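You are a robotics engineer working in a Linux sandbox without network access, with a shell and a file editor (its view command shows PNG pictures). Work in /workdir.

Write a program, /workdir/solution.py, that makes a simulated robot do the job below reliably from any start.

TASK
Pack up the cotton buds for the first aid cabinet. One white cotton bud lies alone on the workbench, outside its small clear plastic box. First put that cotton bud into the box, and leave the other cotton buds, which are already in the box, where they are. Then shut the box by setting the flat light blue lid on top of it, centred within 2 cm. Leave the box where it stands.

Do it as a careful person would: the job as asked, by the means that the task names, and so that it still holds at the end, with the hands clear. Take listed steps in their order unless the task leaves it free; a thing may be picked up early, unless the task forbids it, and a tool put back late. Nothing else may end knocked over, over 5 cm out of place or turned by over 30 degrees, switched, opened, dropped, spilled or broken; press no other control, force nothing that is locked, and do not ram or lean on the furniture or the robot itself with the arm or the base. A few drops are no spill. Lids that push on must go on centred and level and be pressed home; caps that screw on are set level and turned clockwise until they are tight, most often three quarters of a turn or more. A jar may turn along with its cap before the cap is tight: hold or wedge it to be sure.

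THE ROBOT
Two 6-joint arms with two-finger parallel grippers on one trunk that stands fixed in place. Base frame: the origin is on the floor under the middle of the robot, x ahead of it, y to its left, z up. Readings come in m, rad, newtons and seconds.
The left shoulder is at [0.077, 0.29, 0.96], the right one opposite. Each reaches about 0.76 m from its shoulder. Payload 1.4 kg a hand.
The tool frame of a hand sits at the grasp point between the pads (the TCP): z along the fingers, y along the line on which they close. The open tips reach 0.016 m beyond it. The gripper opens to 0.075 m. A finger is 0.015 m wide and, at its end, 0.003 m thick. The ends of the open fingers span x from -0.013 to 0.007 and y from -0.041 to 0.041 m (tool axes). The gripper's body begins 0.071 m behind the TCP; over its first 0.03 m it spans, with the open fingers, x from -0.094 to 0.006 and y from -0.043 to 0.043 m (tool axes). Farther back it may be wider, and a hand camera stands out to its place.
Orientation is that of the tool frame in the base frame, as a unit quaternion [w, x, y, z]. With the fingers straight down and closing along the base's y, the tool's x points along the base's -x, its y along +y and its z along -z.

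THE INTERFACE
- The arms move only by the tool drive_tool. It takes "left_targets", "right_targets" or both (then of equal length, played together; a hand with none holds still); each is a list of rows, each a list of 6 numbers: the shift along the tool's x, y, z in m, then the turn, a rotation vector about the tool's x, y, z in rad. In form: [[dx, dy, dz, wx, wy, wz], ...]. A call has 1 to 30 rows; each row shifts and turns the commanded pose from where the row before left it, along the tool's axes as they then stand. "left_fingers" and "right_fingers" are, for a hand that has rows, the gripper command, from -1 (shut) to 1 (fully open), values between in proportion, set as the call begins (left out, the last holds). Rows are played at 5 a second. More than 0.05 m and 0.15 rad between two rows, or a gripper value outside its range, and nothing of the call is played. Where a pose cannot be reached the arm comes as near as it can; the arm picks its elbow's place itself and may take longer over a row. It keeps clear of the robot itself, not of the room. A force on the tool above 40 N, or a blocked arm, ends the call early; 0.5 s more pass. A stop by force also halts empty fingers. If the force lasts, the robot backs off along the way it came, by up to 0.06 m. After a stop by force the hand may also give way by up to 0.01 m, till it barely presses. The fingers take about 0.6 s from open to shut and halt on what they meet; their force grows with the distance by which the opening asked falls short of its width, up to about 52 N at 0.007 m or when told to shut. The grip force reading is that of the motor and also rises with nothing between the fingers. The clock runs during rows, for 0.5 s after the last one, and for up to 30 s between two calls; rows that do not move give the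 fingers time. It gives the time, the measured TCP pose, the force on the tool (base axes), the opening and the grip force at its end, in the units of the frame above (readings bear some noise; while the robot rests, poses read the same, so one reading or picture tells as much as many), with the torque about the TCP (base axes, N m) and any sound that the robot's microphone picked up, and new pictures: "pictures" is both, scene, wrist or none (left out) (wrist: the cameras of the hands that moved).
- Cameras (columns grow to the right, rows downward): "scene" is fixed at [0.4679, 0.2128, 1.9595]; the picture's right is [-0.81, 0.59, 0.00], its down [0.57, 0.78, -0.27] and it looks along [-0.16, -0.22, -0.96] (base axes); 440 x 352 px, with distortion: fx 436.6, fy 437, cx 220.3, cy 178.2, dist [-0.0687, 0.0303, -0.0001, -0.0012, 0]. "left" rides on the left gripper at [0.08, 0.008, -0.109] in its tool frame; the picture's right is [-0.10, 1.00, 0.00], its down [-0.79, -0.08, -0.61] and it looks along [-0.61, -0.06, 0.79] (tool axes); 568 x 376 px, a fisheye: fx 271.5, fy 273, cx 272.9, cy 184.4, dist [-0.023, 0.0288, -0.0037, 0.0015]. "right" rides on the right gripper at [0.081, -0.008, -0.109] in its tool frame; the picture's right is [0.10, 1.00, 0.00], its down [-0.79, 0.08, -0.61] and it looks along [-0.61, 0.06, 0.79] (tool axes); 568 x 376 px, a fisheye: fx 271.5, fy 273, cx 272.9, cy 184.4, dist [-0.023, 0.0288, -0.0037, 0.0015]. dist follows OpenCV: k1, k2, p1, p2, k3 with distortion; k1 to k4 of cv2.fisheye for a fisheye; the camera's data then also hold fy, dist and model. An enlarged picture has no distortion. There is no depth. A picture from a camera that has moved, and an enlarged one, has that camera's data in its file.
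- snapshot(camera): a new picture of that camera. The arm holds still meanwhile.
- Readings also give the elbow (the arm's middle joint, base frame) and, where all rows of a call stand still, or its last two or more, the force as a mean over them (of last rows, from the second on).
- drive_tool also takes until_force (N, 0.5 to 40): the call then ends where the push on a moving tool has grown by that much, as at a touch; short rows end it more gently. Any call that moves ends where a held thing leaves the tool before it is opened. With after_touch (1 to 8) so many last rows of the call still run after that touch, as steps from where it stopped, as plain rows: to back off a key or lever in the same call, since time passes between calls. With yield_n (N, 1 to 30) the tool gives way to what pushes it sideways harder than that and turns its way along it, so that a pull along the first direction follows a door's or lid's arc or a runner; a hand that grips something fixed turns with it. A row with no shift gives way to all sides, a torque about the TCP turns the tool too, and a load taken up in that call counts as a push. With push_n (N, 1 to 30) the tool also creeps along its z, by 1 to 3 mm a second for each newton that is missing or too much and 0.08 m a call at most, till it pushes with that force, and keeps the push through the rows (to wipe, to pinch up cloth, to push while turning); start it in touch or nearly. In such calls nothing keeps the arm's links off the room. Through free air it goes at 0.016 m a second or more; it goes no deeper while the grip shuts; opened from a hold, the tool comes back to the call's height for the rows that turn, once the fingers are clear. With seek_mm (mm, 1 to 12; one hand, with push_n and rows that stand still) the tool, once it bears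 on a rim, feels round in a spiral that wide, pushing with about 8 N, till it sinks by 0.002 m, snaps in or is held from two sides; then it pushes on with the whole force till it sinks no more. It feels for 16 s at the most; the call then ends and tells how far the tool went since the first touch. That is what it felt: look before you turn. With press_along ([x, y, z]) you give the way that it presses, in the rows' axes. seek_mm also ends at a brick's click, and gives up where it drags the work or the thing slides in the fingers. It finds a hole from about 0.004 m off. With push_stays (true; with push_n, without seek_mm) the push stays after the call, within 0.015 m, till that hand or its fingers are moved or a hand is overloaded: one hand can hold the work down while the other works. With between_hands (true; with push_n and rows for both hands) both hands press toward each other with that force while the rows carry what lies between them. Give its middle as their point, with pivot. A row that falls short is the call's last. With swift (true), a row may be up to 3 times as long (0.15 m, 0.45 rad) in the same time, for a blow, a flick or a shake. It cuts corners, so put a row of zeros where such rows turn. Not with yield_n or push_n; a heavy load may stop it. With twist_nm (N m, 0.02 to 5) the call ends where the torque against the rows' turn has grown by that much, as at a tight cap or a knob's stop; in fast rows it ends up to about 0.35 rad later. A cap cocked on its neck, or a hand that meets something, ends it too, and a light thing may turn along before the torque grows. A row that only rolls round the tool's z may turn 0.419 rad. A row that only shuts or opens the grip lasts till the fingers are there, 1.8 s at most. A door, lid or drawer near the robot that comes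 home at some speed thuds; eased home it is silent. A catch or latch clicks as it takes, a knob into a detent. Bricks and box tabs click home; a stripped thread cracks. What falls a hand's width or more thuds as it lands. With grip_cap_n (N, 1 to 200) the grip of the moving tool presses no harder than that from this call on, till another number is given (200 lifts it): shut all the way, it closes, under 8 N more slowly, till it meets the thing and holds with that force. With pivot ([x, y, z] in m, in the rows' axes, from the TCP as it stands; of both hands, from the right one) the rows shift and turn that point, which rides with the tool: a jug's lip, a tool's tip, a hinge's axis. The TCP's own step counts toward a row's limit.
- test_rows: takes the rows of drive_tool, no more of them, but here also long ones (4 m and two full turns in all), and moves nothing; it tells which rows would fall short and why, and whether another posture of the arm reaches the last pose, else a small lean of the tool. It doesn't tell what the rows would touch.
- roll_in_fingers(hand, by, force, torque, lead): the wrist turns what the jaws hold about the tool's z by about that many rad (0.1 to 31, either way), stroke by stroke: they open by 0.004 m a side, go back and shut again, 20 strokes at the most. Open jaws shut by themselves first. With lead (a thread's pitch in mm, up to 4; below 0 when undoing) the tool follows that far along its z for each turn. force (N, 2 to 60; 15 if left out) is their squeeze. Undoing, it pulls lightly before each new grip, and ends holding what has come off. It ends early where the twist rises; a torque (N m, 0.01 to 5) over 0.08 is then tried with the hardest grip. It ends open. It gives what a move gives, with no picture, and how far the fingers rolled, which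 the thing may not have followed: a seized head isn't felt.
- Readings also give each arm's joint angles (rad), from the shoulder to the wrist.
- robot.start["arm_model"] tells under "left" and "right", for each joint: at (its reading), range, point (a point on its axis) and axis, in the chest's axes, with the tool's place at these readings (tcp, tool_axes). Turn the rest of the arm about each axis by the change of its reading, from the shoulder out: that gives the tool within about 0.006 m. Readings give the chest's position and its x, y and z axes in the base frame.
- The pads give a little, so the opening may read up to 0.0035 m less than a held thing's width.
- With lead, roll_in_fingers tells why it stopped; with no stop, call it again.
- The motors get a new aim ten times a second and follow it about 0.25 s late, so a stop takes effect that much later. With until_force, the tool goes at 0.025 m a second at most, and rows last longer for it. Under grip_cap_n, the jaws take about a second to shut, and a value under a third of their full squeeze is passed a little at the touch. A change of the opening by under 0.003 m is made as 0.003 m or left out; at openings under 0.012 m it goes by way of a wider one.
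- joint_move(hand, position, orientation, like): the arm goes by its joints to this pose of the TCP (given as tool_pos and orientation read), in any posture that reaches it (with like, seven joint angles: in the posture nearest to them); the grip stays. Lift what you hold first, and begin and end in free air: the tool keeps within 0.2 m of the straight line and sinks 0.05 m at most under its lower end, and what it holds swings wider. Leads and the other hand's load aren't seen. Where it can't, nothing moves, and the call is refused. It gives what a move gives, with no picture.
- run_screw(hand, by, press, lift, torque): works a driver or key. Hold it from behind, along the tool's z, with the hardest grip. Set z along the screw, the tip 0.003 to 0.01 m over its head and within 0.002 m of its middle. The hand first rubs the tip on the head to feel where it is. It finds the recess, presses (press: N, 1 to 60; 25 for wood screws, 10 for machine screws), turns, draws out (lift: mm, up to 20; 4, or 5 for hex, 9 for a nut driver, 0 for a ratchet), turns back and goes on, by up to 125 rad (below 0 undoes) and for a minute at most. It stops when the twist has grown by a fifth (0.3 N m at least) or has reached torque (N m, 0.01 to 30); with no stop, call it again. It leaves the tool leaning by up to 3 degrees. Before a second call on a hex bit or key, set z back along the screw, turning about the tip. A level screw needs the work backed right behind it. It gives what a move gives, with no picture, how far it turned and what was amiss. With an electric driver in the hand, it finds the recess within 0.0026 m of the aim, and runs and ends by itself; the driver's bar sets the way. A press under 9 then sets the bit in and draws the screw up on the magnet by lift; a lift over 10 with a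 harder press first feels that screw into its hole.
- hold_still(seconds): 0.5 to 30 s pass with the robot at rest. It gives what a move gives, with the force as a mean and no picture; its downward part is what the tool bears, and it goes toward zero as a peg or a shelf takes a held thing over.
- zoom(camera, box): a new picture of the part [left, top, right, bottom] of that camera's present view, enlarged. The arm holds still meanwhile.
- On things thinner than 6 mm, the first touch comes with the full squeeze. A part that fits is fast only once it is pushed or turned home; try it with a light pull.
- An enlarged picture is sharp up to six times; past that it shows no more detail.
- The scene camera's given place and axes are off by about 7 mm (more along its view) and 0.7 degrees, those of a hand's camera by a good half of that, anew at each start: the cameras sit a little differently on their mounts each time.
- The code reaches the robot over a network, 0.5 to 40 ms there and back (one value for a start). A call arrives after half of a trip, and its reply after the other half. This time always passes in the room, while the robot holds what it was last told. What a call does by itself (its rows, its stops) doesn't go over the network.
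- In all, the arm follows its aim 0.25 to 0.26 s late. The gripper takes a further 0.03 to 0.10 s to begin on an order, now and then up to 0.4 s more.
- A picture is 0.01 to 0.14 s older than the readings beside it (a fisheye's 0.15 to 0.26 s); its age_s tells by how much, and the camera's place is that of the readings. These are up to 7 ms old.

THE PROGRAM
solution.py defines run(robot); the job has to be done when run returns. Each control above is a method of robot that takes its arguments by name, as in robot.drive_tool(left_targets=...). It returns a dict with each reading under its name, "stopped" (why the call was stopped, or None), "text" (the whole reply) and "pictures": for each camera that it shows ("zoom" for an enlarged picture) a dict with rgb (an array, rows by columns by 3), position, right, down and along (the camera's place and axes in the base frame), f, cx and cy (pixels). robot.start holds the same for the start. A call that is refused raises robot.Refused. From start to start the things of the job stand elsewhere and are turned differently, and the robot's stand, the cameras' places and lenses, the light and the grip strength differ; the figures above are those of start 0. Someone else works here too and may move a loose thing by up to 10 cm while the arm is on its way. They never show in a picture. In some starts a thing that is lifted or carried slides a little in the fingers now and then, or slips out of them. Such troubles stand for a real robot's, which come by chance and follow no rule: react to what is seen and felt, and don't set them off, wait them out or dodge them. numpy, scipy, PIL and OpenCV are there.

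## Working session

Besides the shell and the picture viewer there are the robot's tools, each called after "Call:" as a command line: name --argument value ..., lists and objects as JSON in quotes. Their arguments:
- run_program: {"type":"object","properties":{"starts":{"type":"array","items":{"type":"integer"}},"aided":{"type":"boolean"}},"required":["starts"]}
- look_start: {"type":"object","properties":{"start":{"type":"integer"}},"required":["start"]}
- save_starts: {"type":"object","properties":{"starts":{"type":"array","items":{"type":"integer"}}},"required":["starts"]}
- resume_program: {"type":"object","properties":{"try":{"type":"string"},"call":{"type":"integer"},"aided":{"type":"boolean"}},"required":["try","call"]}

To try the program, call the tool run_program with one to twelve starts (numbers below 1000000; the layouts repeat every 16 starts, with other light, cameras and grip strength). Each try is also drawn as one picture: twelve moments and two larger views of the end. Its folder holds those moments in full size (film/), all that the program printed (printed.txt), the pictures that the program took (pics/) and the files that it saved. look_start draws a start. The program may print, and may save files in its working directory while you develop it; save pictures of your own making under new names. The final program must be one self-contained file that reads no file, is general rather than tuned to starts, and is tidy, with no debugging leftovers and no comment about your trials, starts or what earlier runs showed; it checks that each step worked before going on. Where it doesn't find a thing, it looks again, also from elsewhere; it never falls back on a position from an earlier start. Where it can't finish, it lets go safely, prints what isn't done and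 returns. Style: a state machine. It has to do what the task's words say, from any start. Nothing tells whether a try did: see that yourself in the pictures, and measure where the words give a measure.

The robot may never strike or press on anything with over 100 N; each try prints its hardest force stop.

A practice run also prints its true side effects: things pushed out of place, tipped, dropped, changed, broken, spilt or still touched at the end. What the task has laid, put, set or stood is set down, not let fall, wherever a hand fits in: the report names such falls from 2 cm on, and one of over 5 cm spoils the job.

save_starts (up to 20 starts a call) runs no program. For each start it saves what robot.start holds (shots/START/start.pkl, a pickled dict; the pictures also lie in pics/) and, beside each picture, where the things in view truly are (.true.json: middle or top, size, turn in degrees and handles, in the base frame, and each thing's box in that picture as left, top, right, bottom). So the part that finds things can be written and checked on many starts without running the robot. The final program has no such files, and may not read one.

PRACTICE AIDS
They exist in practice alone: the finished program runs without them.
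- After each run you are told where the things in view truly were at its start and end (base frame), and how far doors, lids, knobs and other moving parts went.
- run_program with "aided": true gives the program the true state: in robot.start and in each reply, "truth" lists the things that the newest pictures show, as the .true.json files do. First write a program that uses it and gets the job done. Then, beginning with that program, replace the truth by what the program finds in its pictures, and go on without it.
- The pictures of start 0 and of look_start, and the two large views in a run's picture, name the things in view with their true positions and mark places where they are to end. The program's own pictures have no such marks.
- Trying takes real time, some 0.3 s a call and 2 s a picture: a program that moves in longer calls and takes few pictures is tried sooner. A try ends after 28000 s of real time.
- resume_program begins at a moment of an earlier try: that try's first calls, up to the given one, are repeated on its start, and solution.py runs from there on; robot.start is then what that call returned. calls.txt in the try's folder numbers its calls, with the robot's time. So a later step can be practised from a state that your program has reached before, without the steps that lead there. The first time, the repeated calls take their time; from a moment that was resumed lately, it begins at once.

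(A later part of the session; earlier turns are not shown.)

```bash
cd /workdir && cat parts/00_head* parts/05_things* parts/10_geometry* parts/20_map*
```

```text
import copy
import itertools

import cv2
import numpy as np
from scipy import ndimage, optimize
from scipy.spatial.transform import Rotation

# The things of the job: length, width, height (m).
BUD = (0.074, 0.0046, 0.0046)
BOX = (0.086, 0.056, 0.022)
LID = (0.090, 0.060, 0.0072)
BOX_FLOOR = 0.002
BOX_WALL = 0.0015
LID_SKIRT = 0.006

# Tints in plain light: log(red / green), log(green / blue).
WOOD_TINT = (0.23, 0.78)
LID_TINT = (-0.10, -0.02)
# ---------------------------------------------------------------- geometry

SQUARE = np.array([[1, 1, 0], [-1, 1, 0], [-1, -1, 0], [1, -1, 0]]) / 2


def pose(rotation=np.eye(3), position=(0, 0, 0)):
    matrix = np.eye(4)
    matrix[:3, :3] = rotation
    matrix[:3, 3] = position
    return matrix


def turn(vector):
    return Rotation.from_rotvec(vector).as_matrix()


def turn_vector(rotation):
    return Rotation.from_matrix(rotation).as_rotvec()


def flat_pose(x, y, z, yaw):
    return pose(turn([0, 0, yaw]), (x, y, z))


def yaw_of(matrix):
    return np.arctan2(matrix[1, 0], matrix[0, 0])


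def tilt_of(matrix):
    return np.arccos(np.clip(matrix[2, 2], -1, 1))


def apply(matrix, points):
    return np.asarray(points) @ matrix[:3, :3].T + matrix[:3, 3]


def nudged(matrix, step):
    """The pose shifted by step[:3] and turned about its own origin by step[3:]."""
    return pose(turn(step[3:]) @ matrix[:3, :3], matrix[:3, 3] + step[:3])


def difference(goal, matrix):
    """The step that nudges matrix to goal."""
    return np.r_[goal[:3, 3] - matrix[:3, 3], turn_vector(goal[:3, :3] @ matrix[:3, :3].T)]


def raised(matrix, height):
    return pose(matrix[:3, :3], matrix[:3, 3] + [0, 0, height])


def hand_rotation(heading, lean):
    """Fingers down and leaning towards heading, closing on a level line across it."""
    return turn([0, 0, heading]) @ turn([0, -lean, 0]) @ np.diag([-1.0, 1.0, -1.0])


def level_grid(middle, reach, cell):
    """Points on the level of middle, as far as reach to each side; rows run along x."""
    xs, ys = (np.arange(-far, far + cell / 2, cell) for far in np.broadcast_to(reach, 2))
    return np.stack(np.broadcast_arrays(xs[:, None], ys[None, :], 0.0), axis=-1) + middle


def unit(vectors):
    return vectors / np.linalg.norm(vectors, axis=-1, keepdims=True)


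def blur(image, sigma):
    return cv2.GaussianBlur(np.asarray(image, np.float32), (0, 0), sigma)


def disc(radius):
    return cv2.getStructuringElement(cv2.MORPH_ELLIPSE, (2 * radius + 1, 2 * radius + 1))


def sample(image, pixels):
    """Image values at sub-pixel places, given as an array of rows by columns by 2."""
    return cv2.remap(image, pixels.astype(np.float32), None, cv2.INTER_LINEAR)


def chroma(rgb):
    light = np.log(np.asarray(rgb, np.float32) + 8)
    return np.stack([light[..., 0] - light[..., 1], light[..., 1] - light[..., 2]], axis=-1)


def white_balance(rgb):
    """Gains that give the commonest warm colour, the bench top's, the tint of wood in plain light."""
    rgb = blur(rgb, 1.0)
    tint = chroma(rgb)
    warm = (tint[..., 1] > 0.4) & (tint[..., 0] > 0) & (rgb[..., 1] > 45)
    if warm.sum() < 200:
        return np.ones(3, np.float32)
    cast = np.median(tint[warm], axis=0) - WOOD_TINT
    return np.exp([-cast[0], 0, cast[1]]).astype(np.float32)


class View:
    """A picture with its lens and the pose of its camera."""

    def __init__(self, picture, gains=None):
        self.gains = white_balance(picture["rgb"]) if gains is None else gains
        self.rgb = (np.asarray(picture["rgb"], np.float32) + 8) * self.gains - 8
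        self.size = np.array(self.rgb.shape[1::-1])
        axes = np.stack([picture["right"], picture["down"], picture["along"]], axis=1)
        self.pose = pose(Rotation.from_matrix(axes).as_matrix(), picture["position"])
        self.focal = np.array([picture["f"], picture.get("fy", picture["f"])])
        self.centre = np.array([picture["cx"], picture["cy"]]) - 0.5
        self.fisheye = picture.get("model") == "fisheye"
        self.dist = np.array(picture.get("dist", np.zeros(5)), float)

    def pixels(self, points):
        x, y, z = np.moveaxis((np.asarray(points) - self.pose[:3, 3]) @ self.pose[:3, :3], -1, 0)
        k = self.dist
        if self.fisheye:
            radius = np.hypot(x, y) + 1e-12
            angle = np.arctan2(radius, z)
            a2 = angle * angle
            gain = angle * (1 + a2 * (k[0] + a2 * (k[1] + a2 * (k[2] + a2 * k[3])))) / radius
            u, v = x * gain, y * gain
        else:
            x, y = x / np.maximum(z, 1e-3), y / np.maximum(z, 1e-3)
            r2 = x * x + y * y
            gain = 1 + r2 * (k[0] + r2 * (k[1] + r2 * k[4]))
            u = x * gain + 2 * k[2] * x * y + k[3] * (r2 + 2 * x * x)
            v = y * gain + 2 * k[3] * x * y + k[2] * (r2 + 2 * y * y)
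        return np.stack([u, v], axis=-1) * self.focal + self.centre

    def rays(self, pixels):
        pixels = np.asarray(pixels, float)
        lens = np.array([[self.focal[0], 0, self.centre[0]], [0, self.focal[1], self.centre[1]], [0, 0, 1]])
        undistort = cv2.fisheye.undistortPoints if self.fisheye else cv2.undistortPoints
        flat = undistort(pixels.reshape(-1, 1, 2), lens, self.dist).reshape(pixels.shape)
        return unit(np.concatenate([flat, np.ones_like(flat[..., :1])], axis=-1)) @ self.pose[:3, :3].T

    def on_level(self, pixels, height):
        rays = self.rays(pixels)
        return self.pose[:3, 3] + rays * ((height - self.pose[2, 3]) / rays[..., 2:])

    def inside(self, pixels, margin=2):
        return np.all((pixels >= margin) & (pixels <= self.size - 1 - margin), axis=-1)


def frame_around(view, points, margin):
    """The box of a picture that holds these points."""
    pixels = view.pixels(points)
    low = np.clip(pixels.min(axis=0) - margin, 0, view.size - 20)
    high = np.clip(pixels.max(axis=0) + margin, low + 20, view.size)
    return [int(value) for value in (*low, *high)]
# ---------------------------------------------------------------- the map of the bench top

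CELL = 0.001
MIDDLE, REACH = (0.47, 0.05), (0.31, 0.47)    # the part of the room in front of the robot that is mapped


def wood_coloured(rgb):
    red, yellow = np.moveaxis(chroma(blur(rgb, 1.0)) - WOOD_TINT, -1, 0)
    return (np.abs(red) < 0.13) & (red - 0.3 * yellow < 0.085) & (yellow > -0.33) & (yellow < 0.45) & (rgb[..., 1] > 40)


def grain(rgb, mask, fine, coarse):
    """The pattern of the wood between two scales, without shading and with strong marks tamed."""
    light = np.log(np.asarray(rgb, np.float32) @ np.float32([0.3, 0.6, 0.1]) + 8)
    weight = mask.astype(np.float32)

    def smooth(image, sigma):
        return blur(image * weight, sigma) / (blur(weight, sigma) + 1e-6)

    band = smooth(light, fine) - smooth(light, coarse)
    band -= smooth(band, coarse)
    return 0.02 * np.tanh(band / 0.02) * weight


class BenchMap:
    """The bench top from above, pieced together from the scene camera. Its frame is the job's frame."""

    def __init__(self, views, height):
        self.height = height
        self.eye = views[0].pose[:3, 3]
        self.points = level_grid((*MIDDLE, height), REACH, CELL)
        total, weights = np.zeros(self.points.shape, np.float32), np.zeros(self.points.shape[:2], np.float32)
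        for view in views:
            pixels = view.pixels(self.points)
            border = np.minimum(pixels, view.size - 1 - pixels).min(axis=-1)
            weight = np.clip((border - 1) / 20, 0, 1) * (view.focal[0] / 1000) ** 4
            total += sample(view.rgb, pixels) * weight[..., None]
            weights += weight
        self.rgb = total / (weights[..., None] + 1e-9)
        self.wood = wood_coloured(self.rgb)
        self.mask = cv2.erode(self.wood.astype(np.uint8), disc(2)) > 0
        self.grains = {scales: grain(self.rgb, self.mask, *scales) for scales in ((2.0, 7.0), (1.0, 4.0))}

    def pixels(self, points):
        """Where points show on the map, which so serves as a view."""
        rays = points - self.eye
        on_top = self.eye + rays * ((self.height - self.eye[2]) / rays[..., 2:])
        return ((on_top - self.points[0, 0]) / CELL)[..., 1::-1]

    def inside(self, pixels, margin):
        return np.all((pixels >= margin) & (pixels < np.array(self.wood.shape[::-1]) - margin), axis=-1)

    def window(self, centre, reach):
        low = np.maximum(np.round((centre[:2] - reach - self.points[0, 0, :2]) / CELL).astype(int), 0)
        high = np.maximum(np.round((centre[:2] + reach - self.points[0, 0, :2]) / CELL).astype(int), low + 1)
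        return slice(low[0], high[0]), slice(low[1], high[1])

    def seen_from(self, view, window, coarsest):
        """The view laid onto the map, and the cells where it shows wood sharply enough."""
        points = self.points[window]
        pixels = view.pixels(points)
        offset = points - view.pose[:3, 3]
        footprint = (offset ** 2).sum(axis=-1) / np.abs(offset[..., 2]) / view.focal[0]
        valid = view.inside(pixels) & (footprint < coarsest)
        rgb = sample(blur(view.rgb, 0.7), pixels)
        return rgb, cv2.erode((wood_coloured(rgb) & valid).astype(np.uint8), disc(2)) > 0

    def slide(self, points, camera):
        """How far points of the top seem to move, in x and y, per step of the camera's pose."""
        rays = points - camera[:3, 3]
        moves = np.concatenate([np.broadcast_to(np.eye(3), (len(rays), 3, 3)), np.cross(np.eye(3), rays[:, None])], axis=1)
        return moves[..., :2] - moves[..., 2:] * (rays[:, None, :2] / rays[:, None, 2:])

    def refine(self, view, scales, rounds):
        """Moves view.pose till the grain matches. Returns the match, its area and the pose's covariance."""
        window = self.window(view.pose[:3, 3] + 0.1 * view.pose[:3, 2], 0.22)
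        theirs = self.grains[scales][window]
        their_slope = np.stack(np.gradient(theirs), axis=-1) / CELL
        for _ in range(rounds):
            rgb, mask = self.seen_from(view, window, 0.003)
            mask &= self.mask[window]
            ours = grain(rgb, mask, *scales)
            mask = cv2.erode(mask.astype(np.uint8), disc(2)) > 0
            if mask.sum() < 2000:
                return 0.0, 0.0, np.eye(6)
            error = (ours * (theirs[mask].std() / ours[mask].std()) - theirs) * mask
            local = (blur(error ** 2, 5) / (blur(mask, 5) + 1e-6))[mask]
            weight = 1 / (local + np.median(local))
            slide = self.slide(self.points[window][mask], view.pose)
            our_slope = np.stack(np.gradient(ours), axis=-1) * (theirs[mask].std() / ours[mask].std() / CELL)
            a = np.einsum("nij,nj->ni", slide, their_slope[mask])
            b = np.einsum("nij,nj->ni", slide, our_slope[mask])
            both = (a + b) / 2
            normal = (both * weight[:, None]).T @ both
            shared = (a * weight[:, None]).T @ b
            step = np.linalg.solve(0.3 * normal + 0.35 * (shared + shared.T), both.T @ (weight * error[mask]))
            largest = np.abs(slide.transpose(0, 2, 1) @ step).max()
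            view.pose = nudged(view.pose, step * min(1, 0.004 / largest))
            if largest < 1e-4:
                break
        match = (weight * ours[mask] * theirs[mask]).sum() / np.sqrt((weight * ours[mask] ** 2).sum() * (weight * theirs[mask] ** 2).sum())
        return match, mask.sum() * CELL ** 2, 30 * np.linalg.inv(0.5 * (shared + shared.T))

    def guesses(self, view, tilt, swing, rise, shift):
        """The likeliest camera poses within so many steps of tilt, swing and rise and so far a shift."""
        window = self.window(view.pose[:3, 3] + 0.1 * view.pose[:3, 2], 0.2)
        rgb, mask = self.seen_from(view, window, 0.003)
        ours = np.tanh(grain(rgb, mask, 2.0, 7.0) / 0.006)[::2, ::2]
        theirs = np.tanh(self.grains[2.0, 7.0][window] / 0.006)[::2, ::2]
        pad = int(shift / (2 * CELL))
        theirs = np.pad(theirs, pad)
        corners = np.float32([[0.3, 0.3], [0.7, 0.3], [0.7, 0.7], [0.3, 0.7]]) * ours.shape
        origin = self.points[window][0, 0]
        rays = (origin + np.c_[corners * 2 * CELL, np.zeros(4)] - view.pose[:3, 3])
        middle = np.array(np.nonzero(mask)).mean(axis=1) / 2 if mask.any() else corners.mean(axis=0)
        found = []
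        for rx, ry, rz, dz in itertools.product(range(-tilt, tilt + 1), range(-tilt, tilt + 1), range(-swing, swing + 1), range(-rise, rise + 1)):
            camera = nudged(view.pose, np.array([0, 0, dz * 0.045 * -rays[0, 2], rx * 0.04, ry * 0.04, rz * 0.035]))
            turned = rays @ view.pose[:3, :3] @ camera[:3, :3].T
            landed = camera[:3, 3] + turned * (self.height - camera[2, 3]) / turned[:, 2:]
            landed = (landed - origin)[:, :2] / (2 * CELL)
            warp = cv2.getPerspectiveTransform(np.float32(corners[:, ::-1]), np.float32(landed[:, ::-1]))
            back = middle[::-1] - cv2.perspectiveTransform(middle[None, None, ::-1].copy(), warp)[0, 0]
            warp = np.array([[1, 0, back[0]], [0, 1, back[1]], [0, 0, 1]]) @ warp
            warped = cv2.warpPerspective(ours, warp, ours.shape[::-1])
            _, best, _, at = cv2.minMaxLoc(cv2.matchTemplate(theirs, warped, cv2.TM_CCORR))
            camera[:2, 3] += (np.array(at) - pad + back)[::-1] * 2 * CELL
            found.append((best / (np.linalg.norm(warped) + 1e-9), camera))
        return [camera for _, camera in sorted(found, key=lambda item: -item[0])]

    def place(self, view):
        """Moves view.pose to where the view truly was taken. Tells whether that was found."""
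        given = view.pose

        def settles(guess):
            view.pose = guess
            self.refine(view, (2.0, 7.0), 25)
            match = self.refine(view, (1.0, 4.0), 12)[0]
            step = difference(view.pose, given)
            self.last = (match, step)
            return match > 0.48 and np.linalg.norm(step[:3]) < 0.05 and np.linalg.norm(step[3:]) < 0.17

        if settles(given):
            return True
        for search in ((1, 1, 1, 0.02), (2, 3, 2, 0.04)):
            view.pose = given
            if any(settles(guess) for guess in self.guesses(view, *search)[:3]):
                return True
        view.pose = given
        return False
```

```bash
cd /workdir && cat parts/30_find*
```

```text
# ---------------------------------------------------------------- finding the lid

def lid_coloured(rgb):
    off = chroma(rgb) - LID_TINT
    return (off[..., 0] < 0.07) & (off[..., 0] > -0.2) & (np.abs(off[..., 1]) < 0.22) & (rgb[..., 1] > 55)


def find_lid(view, height, tolerance):
    """The lid's top as a light blue rectangle of about the right size on that level, or None."""
    points = level_grid((*MIDDLE, height), REACH, 2 * CELL)
    mask = lid_coloured(sample(blur(view.rgb, 0.8), view.pixels(points))).astype(np.uint8)
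    mask = cv2.morphologyEx(mask, cv2.MORPH_OPEN, disc(2))
    best, least = None, tolerance
    for outline in cv2.findContours(mask, cv2.RETR_EXTERNAL, cv2.CHAIN_APPROX_NONE)[0]:
        if len(outline) < 60:
            continue
        corners = cv2.boxPoints(cv2.minAreaRect(outline))[:, ::-1] * 2 * CELL + points[0, 0, :2]
        short, long = sorted(np.diff(corners[:3], axis=0), key=np.linalg.norm)
        sizes = np.array([np.linalg.norm(long), np.linalg.norm(short)])
        fill = cv2.contourArea(outline) * (2 * CELL) ** 2 / sizes.prod()
        misfit = max(np.abs(np.log((sizes + 2 * CELL) / LID[:2])).max(), 0.9 - fill)
        if misfit < least:
            best, least = flat_pose(*corners.mean(axis=0), height, np.arctan2(long[1], long[0])), misfit
    return best


LID_CORNERS = SQUARE * LID
LID_BLOCK = np.vstack([LID_CORNERS, LID_CORNERS - (0, 0, LID[2])])


def lid_outline(view, lid, reach):
    """Pixels on the edges of the lid's top, sought so many pixels around where they are expected, and their sides.

    Where a side faces the camera, the lower edge of its skirt counts too."""
    side = np.repeat(np.arange(4), 30)
    start, end = LID_CORNERS[side], LID_CORNERS[(side + 1) % 4]
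    points = start + (end - start) * np.tile(np.linspace(0.04, 0.96, 30), 4)[:, None]
    pixels = view.pixels(apply(lid, points))
    along = unit(view.pixels(apply(lid, points + 0.01 * (end - start))) - pixels)
    outward = along[:, ::-1] * (1, -1)
    outward *= np.sign((outward * (pixels - view.pixels(apply(lid, 0.99 * points)))).sum(axis=1))[:, None]
    skirt = view.pixels(apply(lid, points - (0, 0, LID[2]))) - pixels
    skirt *= (skirt * outward).sum(axis=1, keepdims=True) > 0
    lines = pixels[:, None] + outward[:, None] * np.arange(-reach - 3.5, reach + 3.51, 0.25)[:, None]
    top, foot = (np.mean([sample(view.rgb, edge + shift * along[:, None]) for shift in (-1.5, 0, 1.5)], axis=0).clip(0)
                 for edge in (lines, lines + skirt[:, None]))
    slope = sum(np.linalg.norm(ndimage.gaussian_filter1d((rgb / 255) ** 1.5, 4, axis=1, order=1), axis=-1) for rgb in (top, foot))
    within, beyond = top[:, :-28], foot[:, 28:]
    red, yellow = np.moveaxis(chroma(within), -1, 0)
    fits = (red > -0.35) & (red < 0.04) & (yellow < 0.45) & (within[..., 1] > 35)
    fits &= np.linalg.norm(np.log((within + 8) / (beyond + 8)), axis=-1) > 0.35
    strength = (slope * (slope == ndimage.maximum_filter1d(slope, 7, axis=1)))[:, 14:-14] * fits
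    found = lines[np.arange(len(lines)), strength.argmax(axis=1) + 14]
    good = (strength.max(axis=1) > 0) & view.inside(found, 5)
    return found[good], side[good]


def fit_lid(view, lid, spread, reaches):
    """Fits the lid's pose to its edges, within the given spread (shift, turn) of the guess.

    Returns the pose and the share of each side that agrees with it."""
    guess, step = lid, np.zeros(6)

    def misses(step):
        corners = apply(nudged(guess, step * spread), LID_CORNERS) - view.pose[:3, 3]
        return (rays * unit(np.cross(corners, np.roll(corners, -1, axis=0)))[side]).sum(axis=1) * view.focal[0]

    def costs(step):
        miss = misses(step) * 8 / reach
        return np.r_[np.sign(miss) * np.sqrt(np.log1p(miss ** 2)), step]

    for reach in reaches:
        pixels, side = lid_outline(view, lid, reach)
        if len(side) < 10:
            return guess, np.zeros(4)
        rays = view.rays(pixels)
        step = optimize.least_squares(costs, step).x
        lid = nudged(guess, step * spread)
    return lid, np.bincount(side[np.abs(misses(step)) < 1.0], minlength=4) / 30


# ---------------------------------------------------------------- finding cotton buds

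def whiteness(rgb):
    return np.log(np.asarray(rgb, np.float32).min(axis=-1) + 25)


def white_lines(rgb, origin):
    """Places and directions of thin white lines as long as a bud, in a picture from above; the plainest first."""
    white = blur(whiteness(rgb), 0.6)
    size = int(np.hypot(*white.shape)) + 2
    best, heading = np.zeros_like(white), np.zeros_like(white)
    for degrees in range(0, 180, 3):
        warp = cv2.getRotationMatrix2D((white.shape[1] / 2, white.shape[0] / 2), degrees, 1)
        warp[:, 2] += (size - np.array(white.shape[::-1])) / 2
        turned = cv2.warpAffine(white, warp, (size, size))
        ridge = np.clip(turned - np.maximum(np.roll(turned, 3, 0), np.roll(turned, -3, 0)), -0.1, 0.5)
        score = cv2.warpAffine(cv2.blur(ridge, (66, 1)), warp, white.shape[::-1], flags=cv2.INTER_LINEAR | cv2.WARP_INVERSE_MAP)
        heading[score > best] = np.radians(90 - degrees)
        best = np.maximum(best, score)
    cells = np.argwhere((best > 0.12) & (best == cv2.dilate(best, disc(2))))
    lines = []
    for cell in sorted(cells, key=lambda cell: -best[tuple(cell)]):
        line = flat_pose(*(origin[:2] + cell * CELL), origin[2], heading[tuple(cell)])
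        if not any(same_line(line, other) for other in lines):
            lines.append(line)
    return lines[:40]


def same_line(one, other):
    along, across, _ = np.abs(apply(np.linalg.inv(one), other[:3, 3]))
    return along < 0.6 * BUD[0] and across < 0.0025 + 0.05 * along


def bud_pattern():
    """Points over and around a bud, and how white each is."""
    x, y = np.meshgrid(np.arange(-0.042, 0.0421, 0.00025), np.arange(-0.0035, 0.00351, 0.00025), indexing="ij")
    head = ((np.abs(x) - 0.0302) / 0.0075) ** 2 + (y / (BUD[1] / 2)) ** 2 < 1
    shape = (head | (np.abs(y) < 0.0012)) & (np.abs(x) < BUD[0] / 2)
    return np.stack([x, y, 0 * x], axis=-1)[::2, ::2].reshape(-1, 3), blur(shape, 2.0)[::2, ::2].ravel()


BUD_POINTS, BUD_SHAPE = bud_pattern()
BUD_HALF = BUD_POINTS[BUD_POINTS[:, 0] < -0.01], BUD_SHAPE[BUD_POINTS[:, 0] < -0.01]    # what the fingers leave in view


def fit_white(view, frame, points, shape, along, across):
    """Slides and turns a frame in its plane till the white shape in it fits the picture.

    Returns the frame and the match, which is 1 at best."""
    shown = view.inside(view.pixels(apply(frame, points)), 6)
    if shown.mean() < 0.7:
        return frame, 0.0
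    points, shape = points[shown][None], shape[shown] - shape[shown].mean()
    white = whiteness(view.rgb)

    def moved(step):
        return frame @ flat_pose(step[0] * 0.001, step[1] * 0.001, 0, step[2] * 0.02)

    def mismatch(step):
        seen = sample(white, view.pixels(apply(moved(step), points)))[0]
        seen = np.clip(seen, *np.percentile(seen, (25, 85)))
        seen -= seen.mean()
        return -seen @ shape / (np.linalg.norm(seen) * np.linalg.norm(shape) + 1e-9)

    starts = itertools.product(np.arange(-along, along + 0.1, 2.0), np.arange(-across, across + 0.1, 1.0), [0.0])
    step = np.array(min(starts, key=mismatch))
    fit = optimize.minimize(mismatch, step, method="Nelder-Mead",
                            options=dict(initial_simplex=np.vstack([step, step + np.eye(3)]), xatol=0.03, fatol=1e-4))
    return moved(fit.x), -fit.fun


def fit_bud(view, bud, along=12, across=0):
    """The bud that lies within so many millimetres of the given one, and its match."""
    return fit_white(view, bud, BUD_POINTS, BUD_SHAPE, along, across)


def find_buds(view, middle, reach):
    """The cotton buds that lie on the level of middle, within reach of it."""
    points = level_grid(middle, reach, CELL)
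    buds = []
    for line in white_lines(sample(view.rgb, view.pixels(points)), points[0, 0]):
        bud, match = fit_bud(view, line)
        if match > 0.8 and not any(same_line(bud, other) for other in buds):
            buds.append(bud)
    return buds


# ---------------------------------------------------------------- finding the box

def box_around(buds, height):
    """The clear box, which shows by the row of buds that it holds, and how wide that row is. None without one."""
    best = []
    for bud in buds:
        others = [np.linalg.inv(bud) @ other for other in buds]
        row = [other for other in others
               if abs(other[1, 0]) < 0.1 and abs(other[0, 3]) < 0.01 and -0.001 < other[1, 3] < BOX[1] - BUD[1]]
        if len(row) > len(best):
            best, first = row, bud
    if len(best) < 3:
        return None, 0.0
    frame = first @ flat_pose(0, 0, 0, np.median([np.arctan(other[1, 0] / other[0, 0]) for other in best]))
    places = apply(np.linalg.inv(frame) @ first, [other[:3, 3] for other in best])
    x, y, _ = apply(frame, [np.median(places[:, 0]), (places[:, 1].min() + places[:, 1].max()) / 2, 0])
    return flat_pose(x, y, height, yaw_of(frame)), np.ptp(places[:, 1])


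def fit_rim(view, box, reach):
    """Slides the box by up to reach (along, across) and turns it till its faintly darker rim fits the picture.

    Returns the box and whether its long sides were plain to see."""
    red = np.log(view.rgb[..., 0] + 8)
    ground = ((chroma(blur(view.rgb, 1.0))[..., 1] > 0.4) & (view.rgb[..., 1] > 30)).astype(np.float32)

    def best_shift(frame, axis):
        shifts = np.arange(-reach[axis] - 0.003, reach[axis] + 0.003, 0.0002)
        points = np.full((60, len(shifts), 3), BOX[2])
        points[..., 1 - axis] = np.linspace(-0.46, 0.46, 60)[:, None] * BOX[1 - axis]
        scores = -0.2 * (shifts / reach[axis]) ** 2
        for side in (-1, 1):
            points[..., axis] = side * BOX[axis] / 2 + shifts
            pixels = view.pixels(apply(frame, points))
            clear = ndimage.minimum_filter1d(sample(ground, pixels), 9, axis=1) > 0.9
            rise = side * ndimage.gaussian_filter1d(sample(red, pixels), 1.8, axis=1, order=1)
            rise = ndimage.uniform_filter1d(rise * clear, 7, axis=0)
            rise -= ndimage.median_filter(rise, (1, 31), mode="nearest")
            scores += np.mean(np.tanh(rise / 0.012) * clear, axis=0)
        best = scores[15:-15].argmax() + 15
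        return scores[best], shifts[best]

    frames = [box @ flat_pose(0, 0, 0, yaw) for yaw in np.arange(-0.048, 0.049, 0.006)]
    fits = np.array([[best_shift(frame, axis) for axis in (0, 1)] for frame in frames])
    best = fits[..., 0].sum(axis=1).argmax()
    scores, shifts = fits[best].T
    if scores[1] < 0.6:
        return box, False
    return frames[best] @ pose(position=(*shifts * (scores > 0.6), 0)), True


def in_box(bud, box):
    ends = apply(np.linalg.inv(box) @ bud, [[-BUD[0] / 2, 0, 0], [BUD[0] / 2, 0, 0]])
    return bool(np.all(np.abs(ends[:, :2]) < np.array(BOX[:2]) / 2))


def free_place(box, buds):
    """The pose of a bud in the widest gap on the floor of the box."""
    wall = BOX[1] / 2 - BOX_WALL + BUD[1] / 2
    taken = np.sort([-wall, wall] + [apply(np.linalg.inv(box), bud[:3, 3])[1] for bud in buds])
    widest = np.diff(taken).argmax()
    across = np.clip(taken[widest:widest + 2].mean(), -0.012, 0.012)
    return box @ pose(position=(0, across, BOX_FLOOR + BUD[2] / 2))


def box_stands(view, box, buds, cover=None):
    """Whether the buds of the box show where they were, leaving out what the outline of the cover hides."""
    points = np.concatenate([apply(np.linalg.inv(box) @ bud, BUD_POINTS[::3]) for bud in buds])
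    shape = np.tile(BUD_SHAPE[::3], len(buds))
    if cover is not None:
        outline = cv2.convexHull(view.pixels(cover).astype(np.float32))
        clear = [cv2.pointPolygonTest(outline, pixel, True) < -4 for pixel in view.pixels(apply(box, points)).tolist()]
        if np.mean(clear) < 0.1:
            return False
        points, shape = points[clear], shape[clear]
    found, match = fit_white(view, box, points, shape, 4, 4)
    return match > 0.55 and np.all(np.abs(apply(np.linalg.inv(box), found[:3, 3])[:2]) < (0.004, 0.0025))
```

```bash
cd /workdir && cat parts/40_clutter* parts/45_survey* parts/50_arm* parts/60_plan*
```

```text
# ---------------------------------------------------------------- keeping clear of other things

VOXEL = 0.003
TALLEST = 0.12


class Clutter:
    """The room that other things may take up: whatever hides the wood from the scene camera."""

    def __init__(self, bench, box, lid):
        self.points = level_grid((*MIDDLE, bench.height), REACH, VOXEL)
        wood = cv2.morphologyEx(bench.wood.astype(np.uint8), cv2.MORPH_OPEN, disc(2))
        labels, _ = ndimage.label(wood)
        wood = (labels == np.bincount(labels.ravel(), wood.ravel()).argmax()).astype(np.uint8)
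        top = cv2.fillConvexPoly(np.zeros_like(wood), cv2.convexHull(cv2.findNonZero(wood)), 1)
        box_block = None if box is None else apply(box, np.vstack([SQUARE * BOX, SQUARE * BOX + (0, 0, BOX[2])]))
        for block in (box_block, None if lid is None else apply(lid, LID_BLOCK)):
            if block is not None:
                cv2.fillConvexPoly(wood, cv2.convexHull(np.int32(np.round(bench.pixels(block)))), 1)
        hidden = cv2.morphologyEx(1 - wood, cv2.MORPH_OPEN, disc(4))
        self.top = sample(cv2.erode(top, disc(8)), bench.pixels(self.points)) > 0
        solid = [self.top]
        for level in np.arange(0, TALLEST, VOXEL):
            solid.append(solid[-1] & (sample(hidden, bench.pixels(self.points + (0, 0, level))) > 0))
        solid = np.stack(solid[1:] + 10 * [np.zeros_like(self.top)], axis=-1)
        if box is not None:
            within = np.all(np.abs(apply(np.linalg.inv(box), self.points)[..., :2]) < np.array(BOX[:2]) / 2, axis=-1)
            solid[within, :int(BOX[2] / VOXEL) + 1] = True
        self.gaps = ndimage.distance_transform_edt(~solid) * VOXEL

    def cells(self, points):
        return np.moveaxis((points - self.points[0, 0]) / VOXEL, -1, 0)

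    def risk(self, poses, body):
        """How closely a body comes to things in these poses. Nearness low down counts most, being surest."""
        cells = self.cells(np.array([apply(place, body) for place in poses]))
        gaps = ndimage.map_coordinates(self.gaps, cells, order=1, cval=1.0, mode="nearest")
        return (np.exp(-gaps / 0.005 - np.maximum(cells[2], 0) * VOXEL / 0.06)).sum(axis=1).mean()

    def overhang(self, poses, body):
        """The share of a body that is not above the bench top in these poses."""
        cells = self.cells(np.array([apply(place, body) for place in poses]))
        return 1 - ndimage.map_coordinates(self.top.astype(float), cells[:2], order=0).mean()


def hand_body(opening):
    """Points on the fingers, the gripper and its camera, in the frame of the tips."""
    points = []
    for back in (0, 0.008, 0.016, 0.025, 0.035, 0.045, 0.057, 0.07):
        outer = opening / 2 + np.interp(back, (0, 0.02, 0.07), (0.003, 0.006, 0.028))
        xs = np.linspace(-0.011 - 1.3 * back, 0.115 * back, 3 + int(back / 0.012))
        points += itertools.product(xs, (-outer, outer), [-back])
    points += itertools.product(np.linspace(-0.1, 0, 5), np.linspace(-0.06, 0.06, 5), [-0.085])
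    points += itertools.product((0.055, 0.095), (-0.03, 0, 0.03), (-0.14, -0.11))
    return np.array(points)
# ---------------------------------------------------------------- what is where

class Survey:
    """The bench and the things of the job, as the scene camera shows them with the arms out of the way."""

    def __init__(self, robot, height):
        self.robot = robot
        self.wide = View(robot.snapshot(camera="scene")["pictures"]["scene"])
        self.height, self.lid, self.box, self.buds, self.row = height, None, None, [], 0.0
        self.bench, self.rim_seen = None, False
        self.seek_lid(self.wide, self.close_up)
        if self.height is not None:
            self.map_bench()

    def close_up(self, view, points, margin):
        picture = self.robot.zoom(camera="scene", box=frame_around(view, points, margin))["pictures"]["zoom"]
        return View(picture, view.gains)

    def map_bench(self):
        points = level_grid((*MIDDLE, self.height), REACH, 0.01)
        pixels = self.wide.pixels(points)
        wood = points[ndimage.binary_opening(wood_coloured(sample(self.wide.rgb, pixels)), iterations=2)]
        views = [self.wide]
        for middle in level_grid((*MIDDLE, self.height), (0.09, 0.27), 0.18).reshape(-1, 3):
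            tile = wood[np.abs(wood - middle).max(axis=1) < 0.11]
            if len(tile) > 40:
                views.append(self.close_up(self.wide, tile, 4))
        self.bench = BenchMap(views, self.height)
        self.seek_buds(self.bench, MIDDLE, REACH, lambda _, points, margin: self.close_up(self.wide, points, margin))

    def seek_lid(self, view, close_up):
        """Finds the lid. As it lies flat at first, its size then tells the height of the bench top."""
        known = self.height is not None
        lid = find_lid(view, self.height + 2 * LID[2] if known else 0.8, 0.25)
        if lid is None:
            return
        close = close_up(view, apply(lid, LID_BLOCK), 12)
        lid, sides = fit_lid(close, lid, (0.02, 0.02, 0.05, 1e-5, 1e-5, 0.1), (20, 6, 3))
        if known and (abs(lid[2, 3] - self.height - LID[2]) > 0.003 or np.sort(sides)[1] < 0.6):
            lid, sides = fit_lid(close, lid, (0.01, 0.01, 0.01, 0.1, 0.1, 0.1), (20, 10, 6, 3))
        if np.sort(sides)[1] > 0.3:
            self.lid = lid
            self.height = self.height if known else lid[2, 3] - LID[2]

    def seek_buds(self, view, middle, reach, close_up):
        """Finds buds, and the box roughly by those that it holds and then closely by its rim."""
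        self.add_buds(find_buds(view, (*middle, self.height + BUD[2] / 2), reach))
        box, _ = box_around(self.buds, self.height)
        if box is not None and view.inside(view.pixels(box[:3, 3]), 10):
            close = close_up(view, apply(box, SQUARE * BOX * 1.4), 6)
            self.add_buds(find_buds(close, box[:3, 3] + (0, 0, BOX_FLOOR + BUD[2] / 2), 0.07))
            box, self.row = box_around(self.buds, self.height)
            if box is not None and not (self.rim_seen and np.linalg.norm((box - self.box)[:2, 3]) < 0.004):
                self.box, self.rim_seen = fit_rim(close, box, (0.004, max(0.002, (BOX[1] - BUD[1] - self.row) / 2)))

    def add_buds(self, buds):
        self.buds = buds + [old for old in self.buds if not any(same_line(old, new) for new in buds)]

    @property
    def boxed(self):
        return [bud for bud in self.buds if self.box is not None and in_box(bud, self.box)]

    @property
    def loose(self):
        return [bud for bud in self.buds if self.box is None or not in_box(bud, self.box)]
# ---------------------------------------------------------------- the arms

TIPS = pose(position=(0.007, 0, 0.0145))    # the lowest corner of leaning fingers, in the tool frame
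TIPS_WIDER = 0.00325                        # how much farther apart the tips' middles are than the pads
FULL_OPENING = 0.075
FRICTION = np.array([4, 14, 8, 7, 5, 4]) * 1e-3    # how far each joint trails its command (rad)


class Trouble(Exception):
    """A step did not go as it should."""


def tips_reading(reply, side):
    w, x, y, z = reply[side + "_orientation"]
    return pose(Rotation.from_quat([x, y, z, w]).as_matrix(), reply[side + "_tool_pos"]) @ TIPS


def straight(start, goal, shift, swing):
    """Poses from start to goal in equal steps no longer than the given ones."""
    step = difference(goal, start)
    count = int(max(np.linalg.norm(step[:3]) / shift, np.linalg.norm(step[3:]) / swing)) + 1
    return [nudged(start, step * (index + 1) / count) for index in range(count)]


class Chain:
    """The kinematics of an arm, from its joint angles to its finger tips."""

    def __init__(self, start, side):
        model = start["arm_model"][side]
        limits = np.array(model["range"])
        moving = limits[:, 1] > limits[:, 0]
        chest = pose(np.transpose(start["chest axes"]), start["chest position"])
        self.limits = limits[moving]
        self.home = np.array(model["at"])[moving]
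        self.points = apply(chest, model["point"])[moving]
        self.axes = unit(np.array(model["axis"])[moving] @ chest[:3, :3].T)
        self.tips = tips_reading(start, side)

    def forward(self, angles):
        """The pose of the tips and its Jacobian."""
        frame, axes, points = np.eye(4), [], []
        for rotation, axis, point in zip(turn(self.axes * (angles - self.home)[:, None]), self.axes, self.points):
            axes.append(frame[:3, :3] @ axis)
            points.append(apply(frame, point))
            frame = frame @ pose(rotation, point - rotation @ point)
        tips = frame @ self.tips
        return tips, np.hstack([np.cross(axes, tips[:3, 3] - np.array(points)), axes]).T

    def inverse(self, goal, angles=None):
        """Joint angles for a pose of the tips, or None if it is out of reach."""
        angles = self.home if angles is None else angles
        for _ in range(30):
            tips, jacobian = self.forward(angles)
            error = difference(goal, tips)
            if np.abs(error).max() < 1e-5:
                return angles
            step = np.linalg.solve(jacobian.T @ jacobian + 1e-6 * np.eye(6), jacobian.T @ error)
            angles = np.clip(angles + step * min(1, 0.4 / np.abs(step).max()), *self.limits.T)
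        return None

    def slack(self, poses):
        """How far the joints stay from their limits along these poses (rad); 0 if one is out of reach."""
        angles, least = None, np.inf
        for goal in poses:
            angles = self.inverse(goal, angles)
            if angles is None:
                return 0.0
            room = np.minimum(angles - self.limits[:, 0], self.limits[:, 1] - angles)
            room[2] = min(0.75 * (angles[2] - self.limits[2, 0]), 0.5 * (self.limits[2, 1] - angles[2]))
            least = min(least, room.min())
        return least


def finger_tips(view, hand, opening):
    """Where the tips of the open fingers lie in the camera's frame, judged by their outline, or None."""
    grey = view.rgb.mean(axis=-1)
    corners = []
    for side in (-1, 1):
        left, top = (view.pixels(apply(hand, [-0.003, side * (opening + TIPS_WIDER) / 2, 0])) - (40, 50)).astype(int)
        patch = grey[max(top, 0):top + 100, max(left, 0):left + 80]
        if patch.shape != (100, 80):
            return None
        patch = cv2.resize(patch, None, fx=4, fy=4, interpolation=cv2.INTER_CUBIC)
        labels, _ = ndimage.label(patch < np.percentile(patch, (3, 70)).mean())
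        finger = labels == np.bincount(labels[-1], labels[-1] > 0).argmax()
        row = finger.any(axis=1).argmax()
        if not 8 < row < 340 or not 12 < finger[row + 30].sum() < 100:
            return None
        corners.append([left + (np.flatnonzero(finger[row + 30]).mean() + 0.5) / 4 - 0.5, top + row / 4 - 0.5])
    rays = view.rays(corners) @ hand[:3, :3]
    rays /= rays[:, 2:]
    middle = view.pose[:3, 3] + hand[:3, :3] @ rays.mean(axis=0) * (opening + TIPS_WIDER) / (rays[1, 1] - rays[0, 1])
    if abs(rays[1, 0] - rays[0, 0]) > 0.025 or np.linalg.norm(middle - hand[:3, 3]) > 0.015:
        return None
    return np.linalg.inv(view.pose) @ pose(hand[:3, :3], middle)


class Arm:
    """One arm with its camera. All poses are those of the finger tips."""

    def __init__(self, robot, side):
        self.robot, self.side = robot, side
        self.chain = Chain(robot.start, side)
        self.read(robot.start)
        self.command = self.reading
        self.offset = np.zeros(6)    # from the reading to the pose on the map
        self.mount = None            # the tips in the camera's frame
        self.leads = np.array([-FRICTION, FRICTION])

    def read(self, reply):
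        self.reading = tips_reading(reply, self.side)
        self.opening = reply[self.side + "_grip_width"]
        self.angles = list(reply[self.side + "_joint angles"])

    @property
    def pose(self):
        return nudged(self.reading, self.offset)

    def aim(self, goal):
        """What the arm must read to be at that pose on the map."""
        return nudged(goal, -self.offset)

    def play(self, commands, opening=None, **options):
        rows = []
        for command in commands:
            step = TIPS @ np.linalg.inv(self.command) @ command @ np.linalg.inv(TIPS)
            rows.append([*step[:3, 3].tolist(), *turn_vector(step[:3, :3]).tolist()])
            self.command = command
        if opening is not None:
            options[self.side + "_fingers"] = float(np.clip(2 * opening / FULL_OPENING - 1, -1, 1))
        for first in range(0, len(rows), 30):
            reply = self.robot.drive_tool(**{self.side + "_targets": rows[first:first + 30]}, **options)
            self.read(reply)
            if reply["stopped"] or "out of reach" in reply["text"]:
                self.command = self.reading
                raise Trouble(f"the {self.side} arm stopped short: {reply['stopped'] or 'out of reach'}")

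    def move(self, *goals, pace=0.025, **options):
        commands = [self.command]
        for goal in goals:
            commands += straight(commands[-1], self.aim(goal), pace, min(5 * pace, 0.12))
        self.play(commands[1:] + commands[-1:], **options)

    def rest_at(self, goal):
        """Names a pose outright, in free air, so that the command is known exactly again."""
        tool = self.aim(goal) @ np.linalg.inv(TIPS)
        x, y, z, w = Rotation.from_matrix(tool[:3, :3]).as_quat().tolist()
        self.read(self.robot.joint_move(hand=self.side, position=tool[:3, 3].tolist(), orientation=[w, x, y, z], like=self.angles))
        self.command = self.aim(goal)

    def grip(self, opening, **options):
        self.play([self.command] * 7, opening, **options)

    def glide(self, goal, free=True):
        """A short straight move in which each joint's command leads by what its friction holds it back.

        In free air, what is still missing at the end improves the leads."""
        way = [self.chain.inverse(self.reading)]
        for step in straight(self.reading, self.aim(goal), 0.006, 0.03):
            way.append(None if way[-1] is None else self.chain.inverse(step, way[-1]))
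        if way[-1] is None:
            raise Trouble(f"the {self.side} arm cannot reach its goal")
        travel = way[-1] - way[0]
        moving, which = np.abs(travel) > 0.001, ((travel > 0).astype(int), np.arange(6))
        commands = [self.chain.forward(angles + self.leads[which] * moving)[0] for angles in way[1:] + 2 * way[-1:]]
        self.play(straight(self.command, commands[0], 0.03, 0.1) + commands[1:] + [self.aim(goal)])
        reached = self.chain.inverse(self.reading, way[-1])
        if free and reached is not None:
            self.leads[which] += 0.5 * np.clip(way[-1] - reached, -FRICTION, FRICTION) * moving

    def is_at(self, goal, sideways, upwards):
        error = difference(goal, self.pose)
        return np.hypot(*error[:2]) < sideways and abs(error[2]) < upwards and np.linalg.norm(error[3:]) < 0.014

    def settle(self, goal, sideways, upwards):
        """Glides to the goal till the tips are within so much of it."""
        for _ in range(6):
            if not self.is_at(goal, sideways, upwards):
                self.glide(goal)

    def picture(self):
        """The hand camera's view, placed by the readings and the known offset."""
        self.play([self.command], pictures="none")
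        view = View(self.robot.snapshot(camera=self.side)["pictures"][self.side])
        self.nominal = np.linalg.inv(view.pose) @ self.reading
        view.pose = self.pose @ np.linalg.inv(self.nominal if self.mount is None else self.mount)
        return view

    def close_up(self, view, points, margin=6):
        """An enlarged picture of these points, from where the view was taken."""
        picture = self.robot.zoom(camera=self.side, box=frame_around(view, points, margin))["pictures"]["zoom"]
        close = View(picture, view.gains)
        close.pose = view.pose @ self.nominal @ np.linalg.inv(self.reading) @ close.pose
        return close

    def find_tips(self):
        """With the fingers open over a light ground, learns where they are for the camera."""
        view = self.picture()
        hand = view.pose @ self.nominal
        tips = apply(hand, [[0, -0.055, 0], [0, 0.055, 0]])
        close = self.close_up(view, tips)
        found = finger_tips(close, hand, self.opening)
        if found is not None:
            self.mount = np.linalg.inv(view.pose) @ close.pose @ found
        return found is not None

    def look(self, bench, sure=True):
        """A view placed on the map by the grain of the wood, which also corrects the arm's offset."""
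        view = self.picture()
        if bench.place(view):
            self.offset = difference(view.pose @ (self.nominal if self.mount is None else self.mount), self.reading)
        elif sure:
            raise Trouble(f"the {self.side} hand cannot tell where it is")
        return view
# ---------------------------------------------------------------- choosing grips and ways

CARRY = 0.04    # how high above the bench top things are carried
TOUCH = 0.0013  # how high the tips are above the bench top when the pads touch it
HALF_TURN = flat_pose(0, 0, 0, np.pi)


def stood_off(hand, back=0.025, up=0.08):
    """The hand above and behind that pose, from where its camera sees what it is to grip."""
    return pose(hand[:3, :3], hand[:3, 3] + unit(hand[:3, 0] * (1, 1, 0)) * back + (0, 0, up))


def choose_grip(arms, clutter, thing, goal, depth, slides, opening):
    """The arm, the grip in the thing's frame and the turn of thing and goal that best suit reach and room."""
    body, table = hand_body(opening), clutter.points[0, 0, 2]
    options = []
    for start, end, lean, slide in itertools.product((thing, thing @ HALF_TURN), (goal, goal @ HALF_TURN), range(10, 55, 5), slides):
        grip = pose(hand_rotation(0, np.radians(lean)), (slide, 0, -depth))
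        pick, place = start @ grip, end @ grip
        leans = np.degrees(np.arcsin([-pick[2, 0], -place[2, 0]]))
        if leans.max() < 37:
            risk = sum(clutter.risk([hand, raised(hand, 0.02), stood_off(hand)], body) for hand in (pick, place))
            options.append((risk + 12 * abs(slide) + 0.02 * abs(lean - 25), start, end, grip))
    best, least = None, np.inf
    for (cost, start, end, grip), arm in itertools.product(sorted(options, key=lambda option: option[0]), arms):
        if cost >= least:
            break
        pick, place = start @ grip, end @ grip
        above = [pose(hand[:3, :3], (*hand[:2, 3], table + CARRY + 0.01)) for hand in (pick, place)]
        poses = [stood_off(pick), pick] + straight(*above, 0.08, 0.5) + [place, stood_off(place)]
        slack = arm.chain.slack([arm.aim(hand) for hand in poses])
        cost += 6 * max(0, 0.75 - slack) + 0.3 * (arm.mount is None)
        if slack > 0.2 and cost < least:
            best, least = (arm, start, end, grip), cost
    if best is None:
        raise Trouble("neither arm reaches both the thing and its place")
    return best


def choose_way(arm, clutter, goal, load=None):
    """Poses that lead the arm to the goal clear of other things, and keep a load low and over the bench."""
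    body = hand_body(arm.opening) if load is None else np.vstack([hand_body(arm.opening), load])
    whole = difference(goal, arm.pose)
    aside = (-0.1, -0.05, 0, 0.05, 0.1)
    options = []
    for x, y, z, share in itertools.product(aside, aside, (0, 0.05), (0, 0.5, 1)):
        via = nudged(arm.pose, np.r_[whole[:3] / 2 + (x, y, z), whole[3:] * share])
        poses = straight(arm.pose, via, 0.02, 0.2) + straight(via, goal, 0.02, 0.2)
        length = np.linalg.norm(np.diff([arm.pose[:3, 3], via[:3, 3], goal[:3, 3]], axis=0), axis=1).sum()
        cost = length + 0.02 * abs(share - 0.5) + 0.04 * len(poses) * clutter.risk(poses, body)
        if load is not None:
            cost += 6 * z + clutter.overhang(poses, load)
        options.append((cost, via, poses))
    for _, via, poses in sorted(options, key=lambda option: option[0]):
        if arm.chain.slack([arm.aim(hand) for hand in poses[::2] + [goal]]) > 0.12:
            return via, goal
    raise Trouble(f"the {arm.side} arm finds no way")


def low_corner(corner):
    """A corner of the skirt's lower edge, in the frame of the lid."""
    return np.array([*corner, -2]) * LID / 2


def hooked(seat, corner, outside, depth, rise):
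    """The lid tipped towards one corner, whose skirt is so far outside its seat and so deep below the box's rim.

    The corners next to that one are higher by rise."""
    low = low_corner(corner)
    tip = turn([-corner[1] * rise / LID[1], corner[0] * rise / LID[0], 0])
    return seat @ pose(tip, low + (*(outside * np.array(corner)), LID_SKIRT - depth)) @ pose(position=-low)
```

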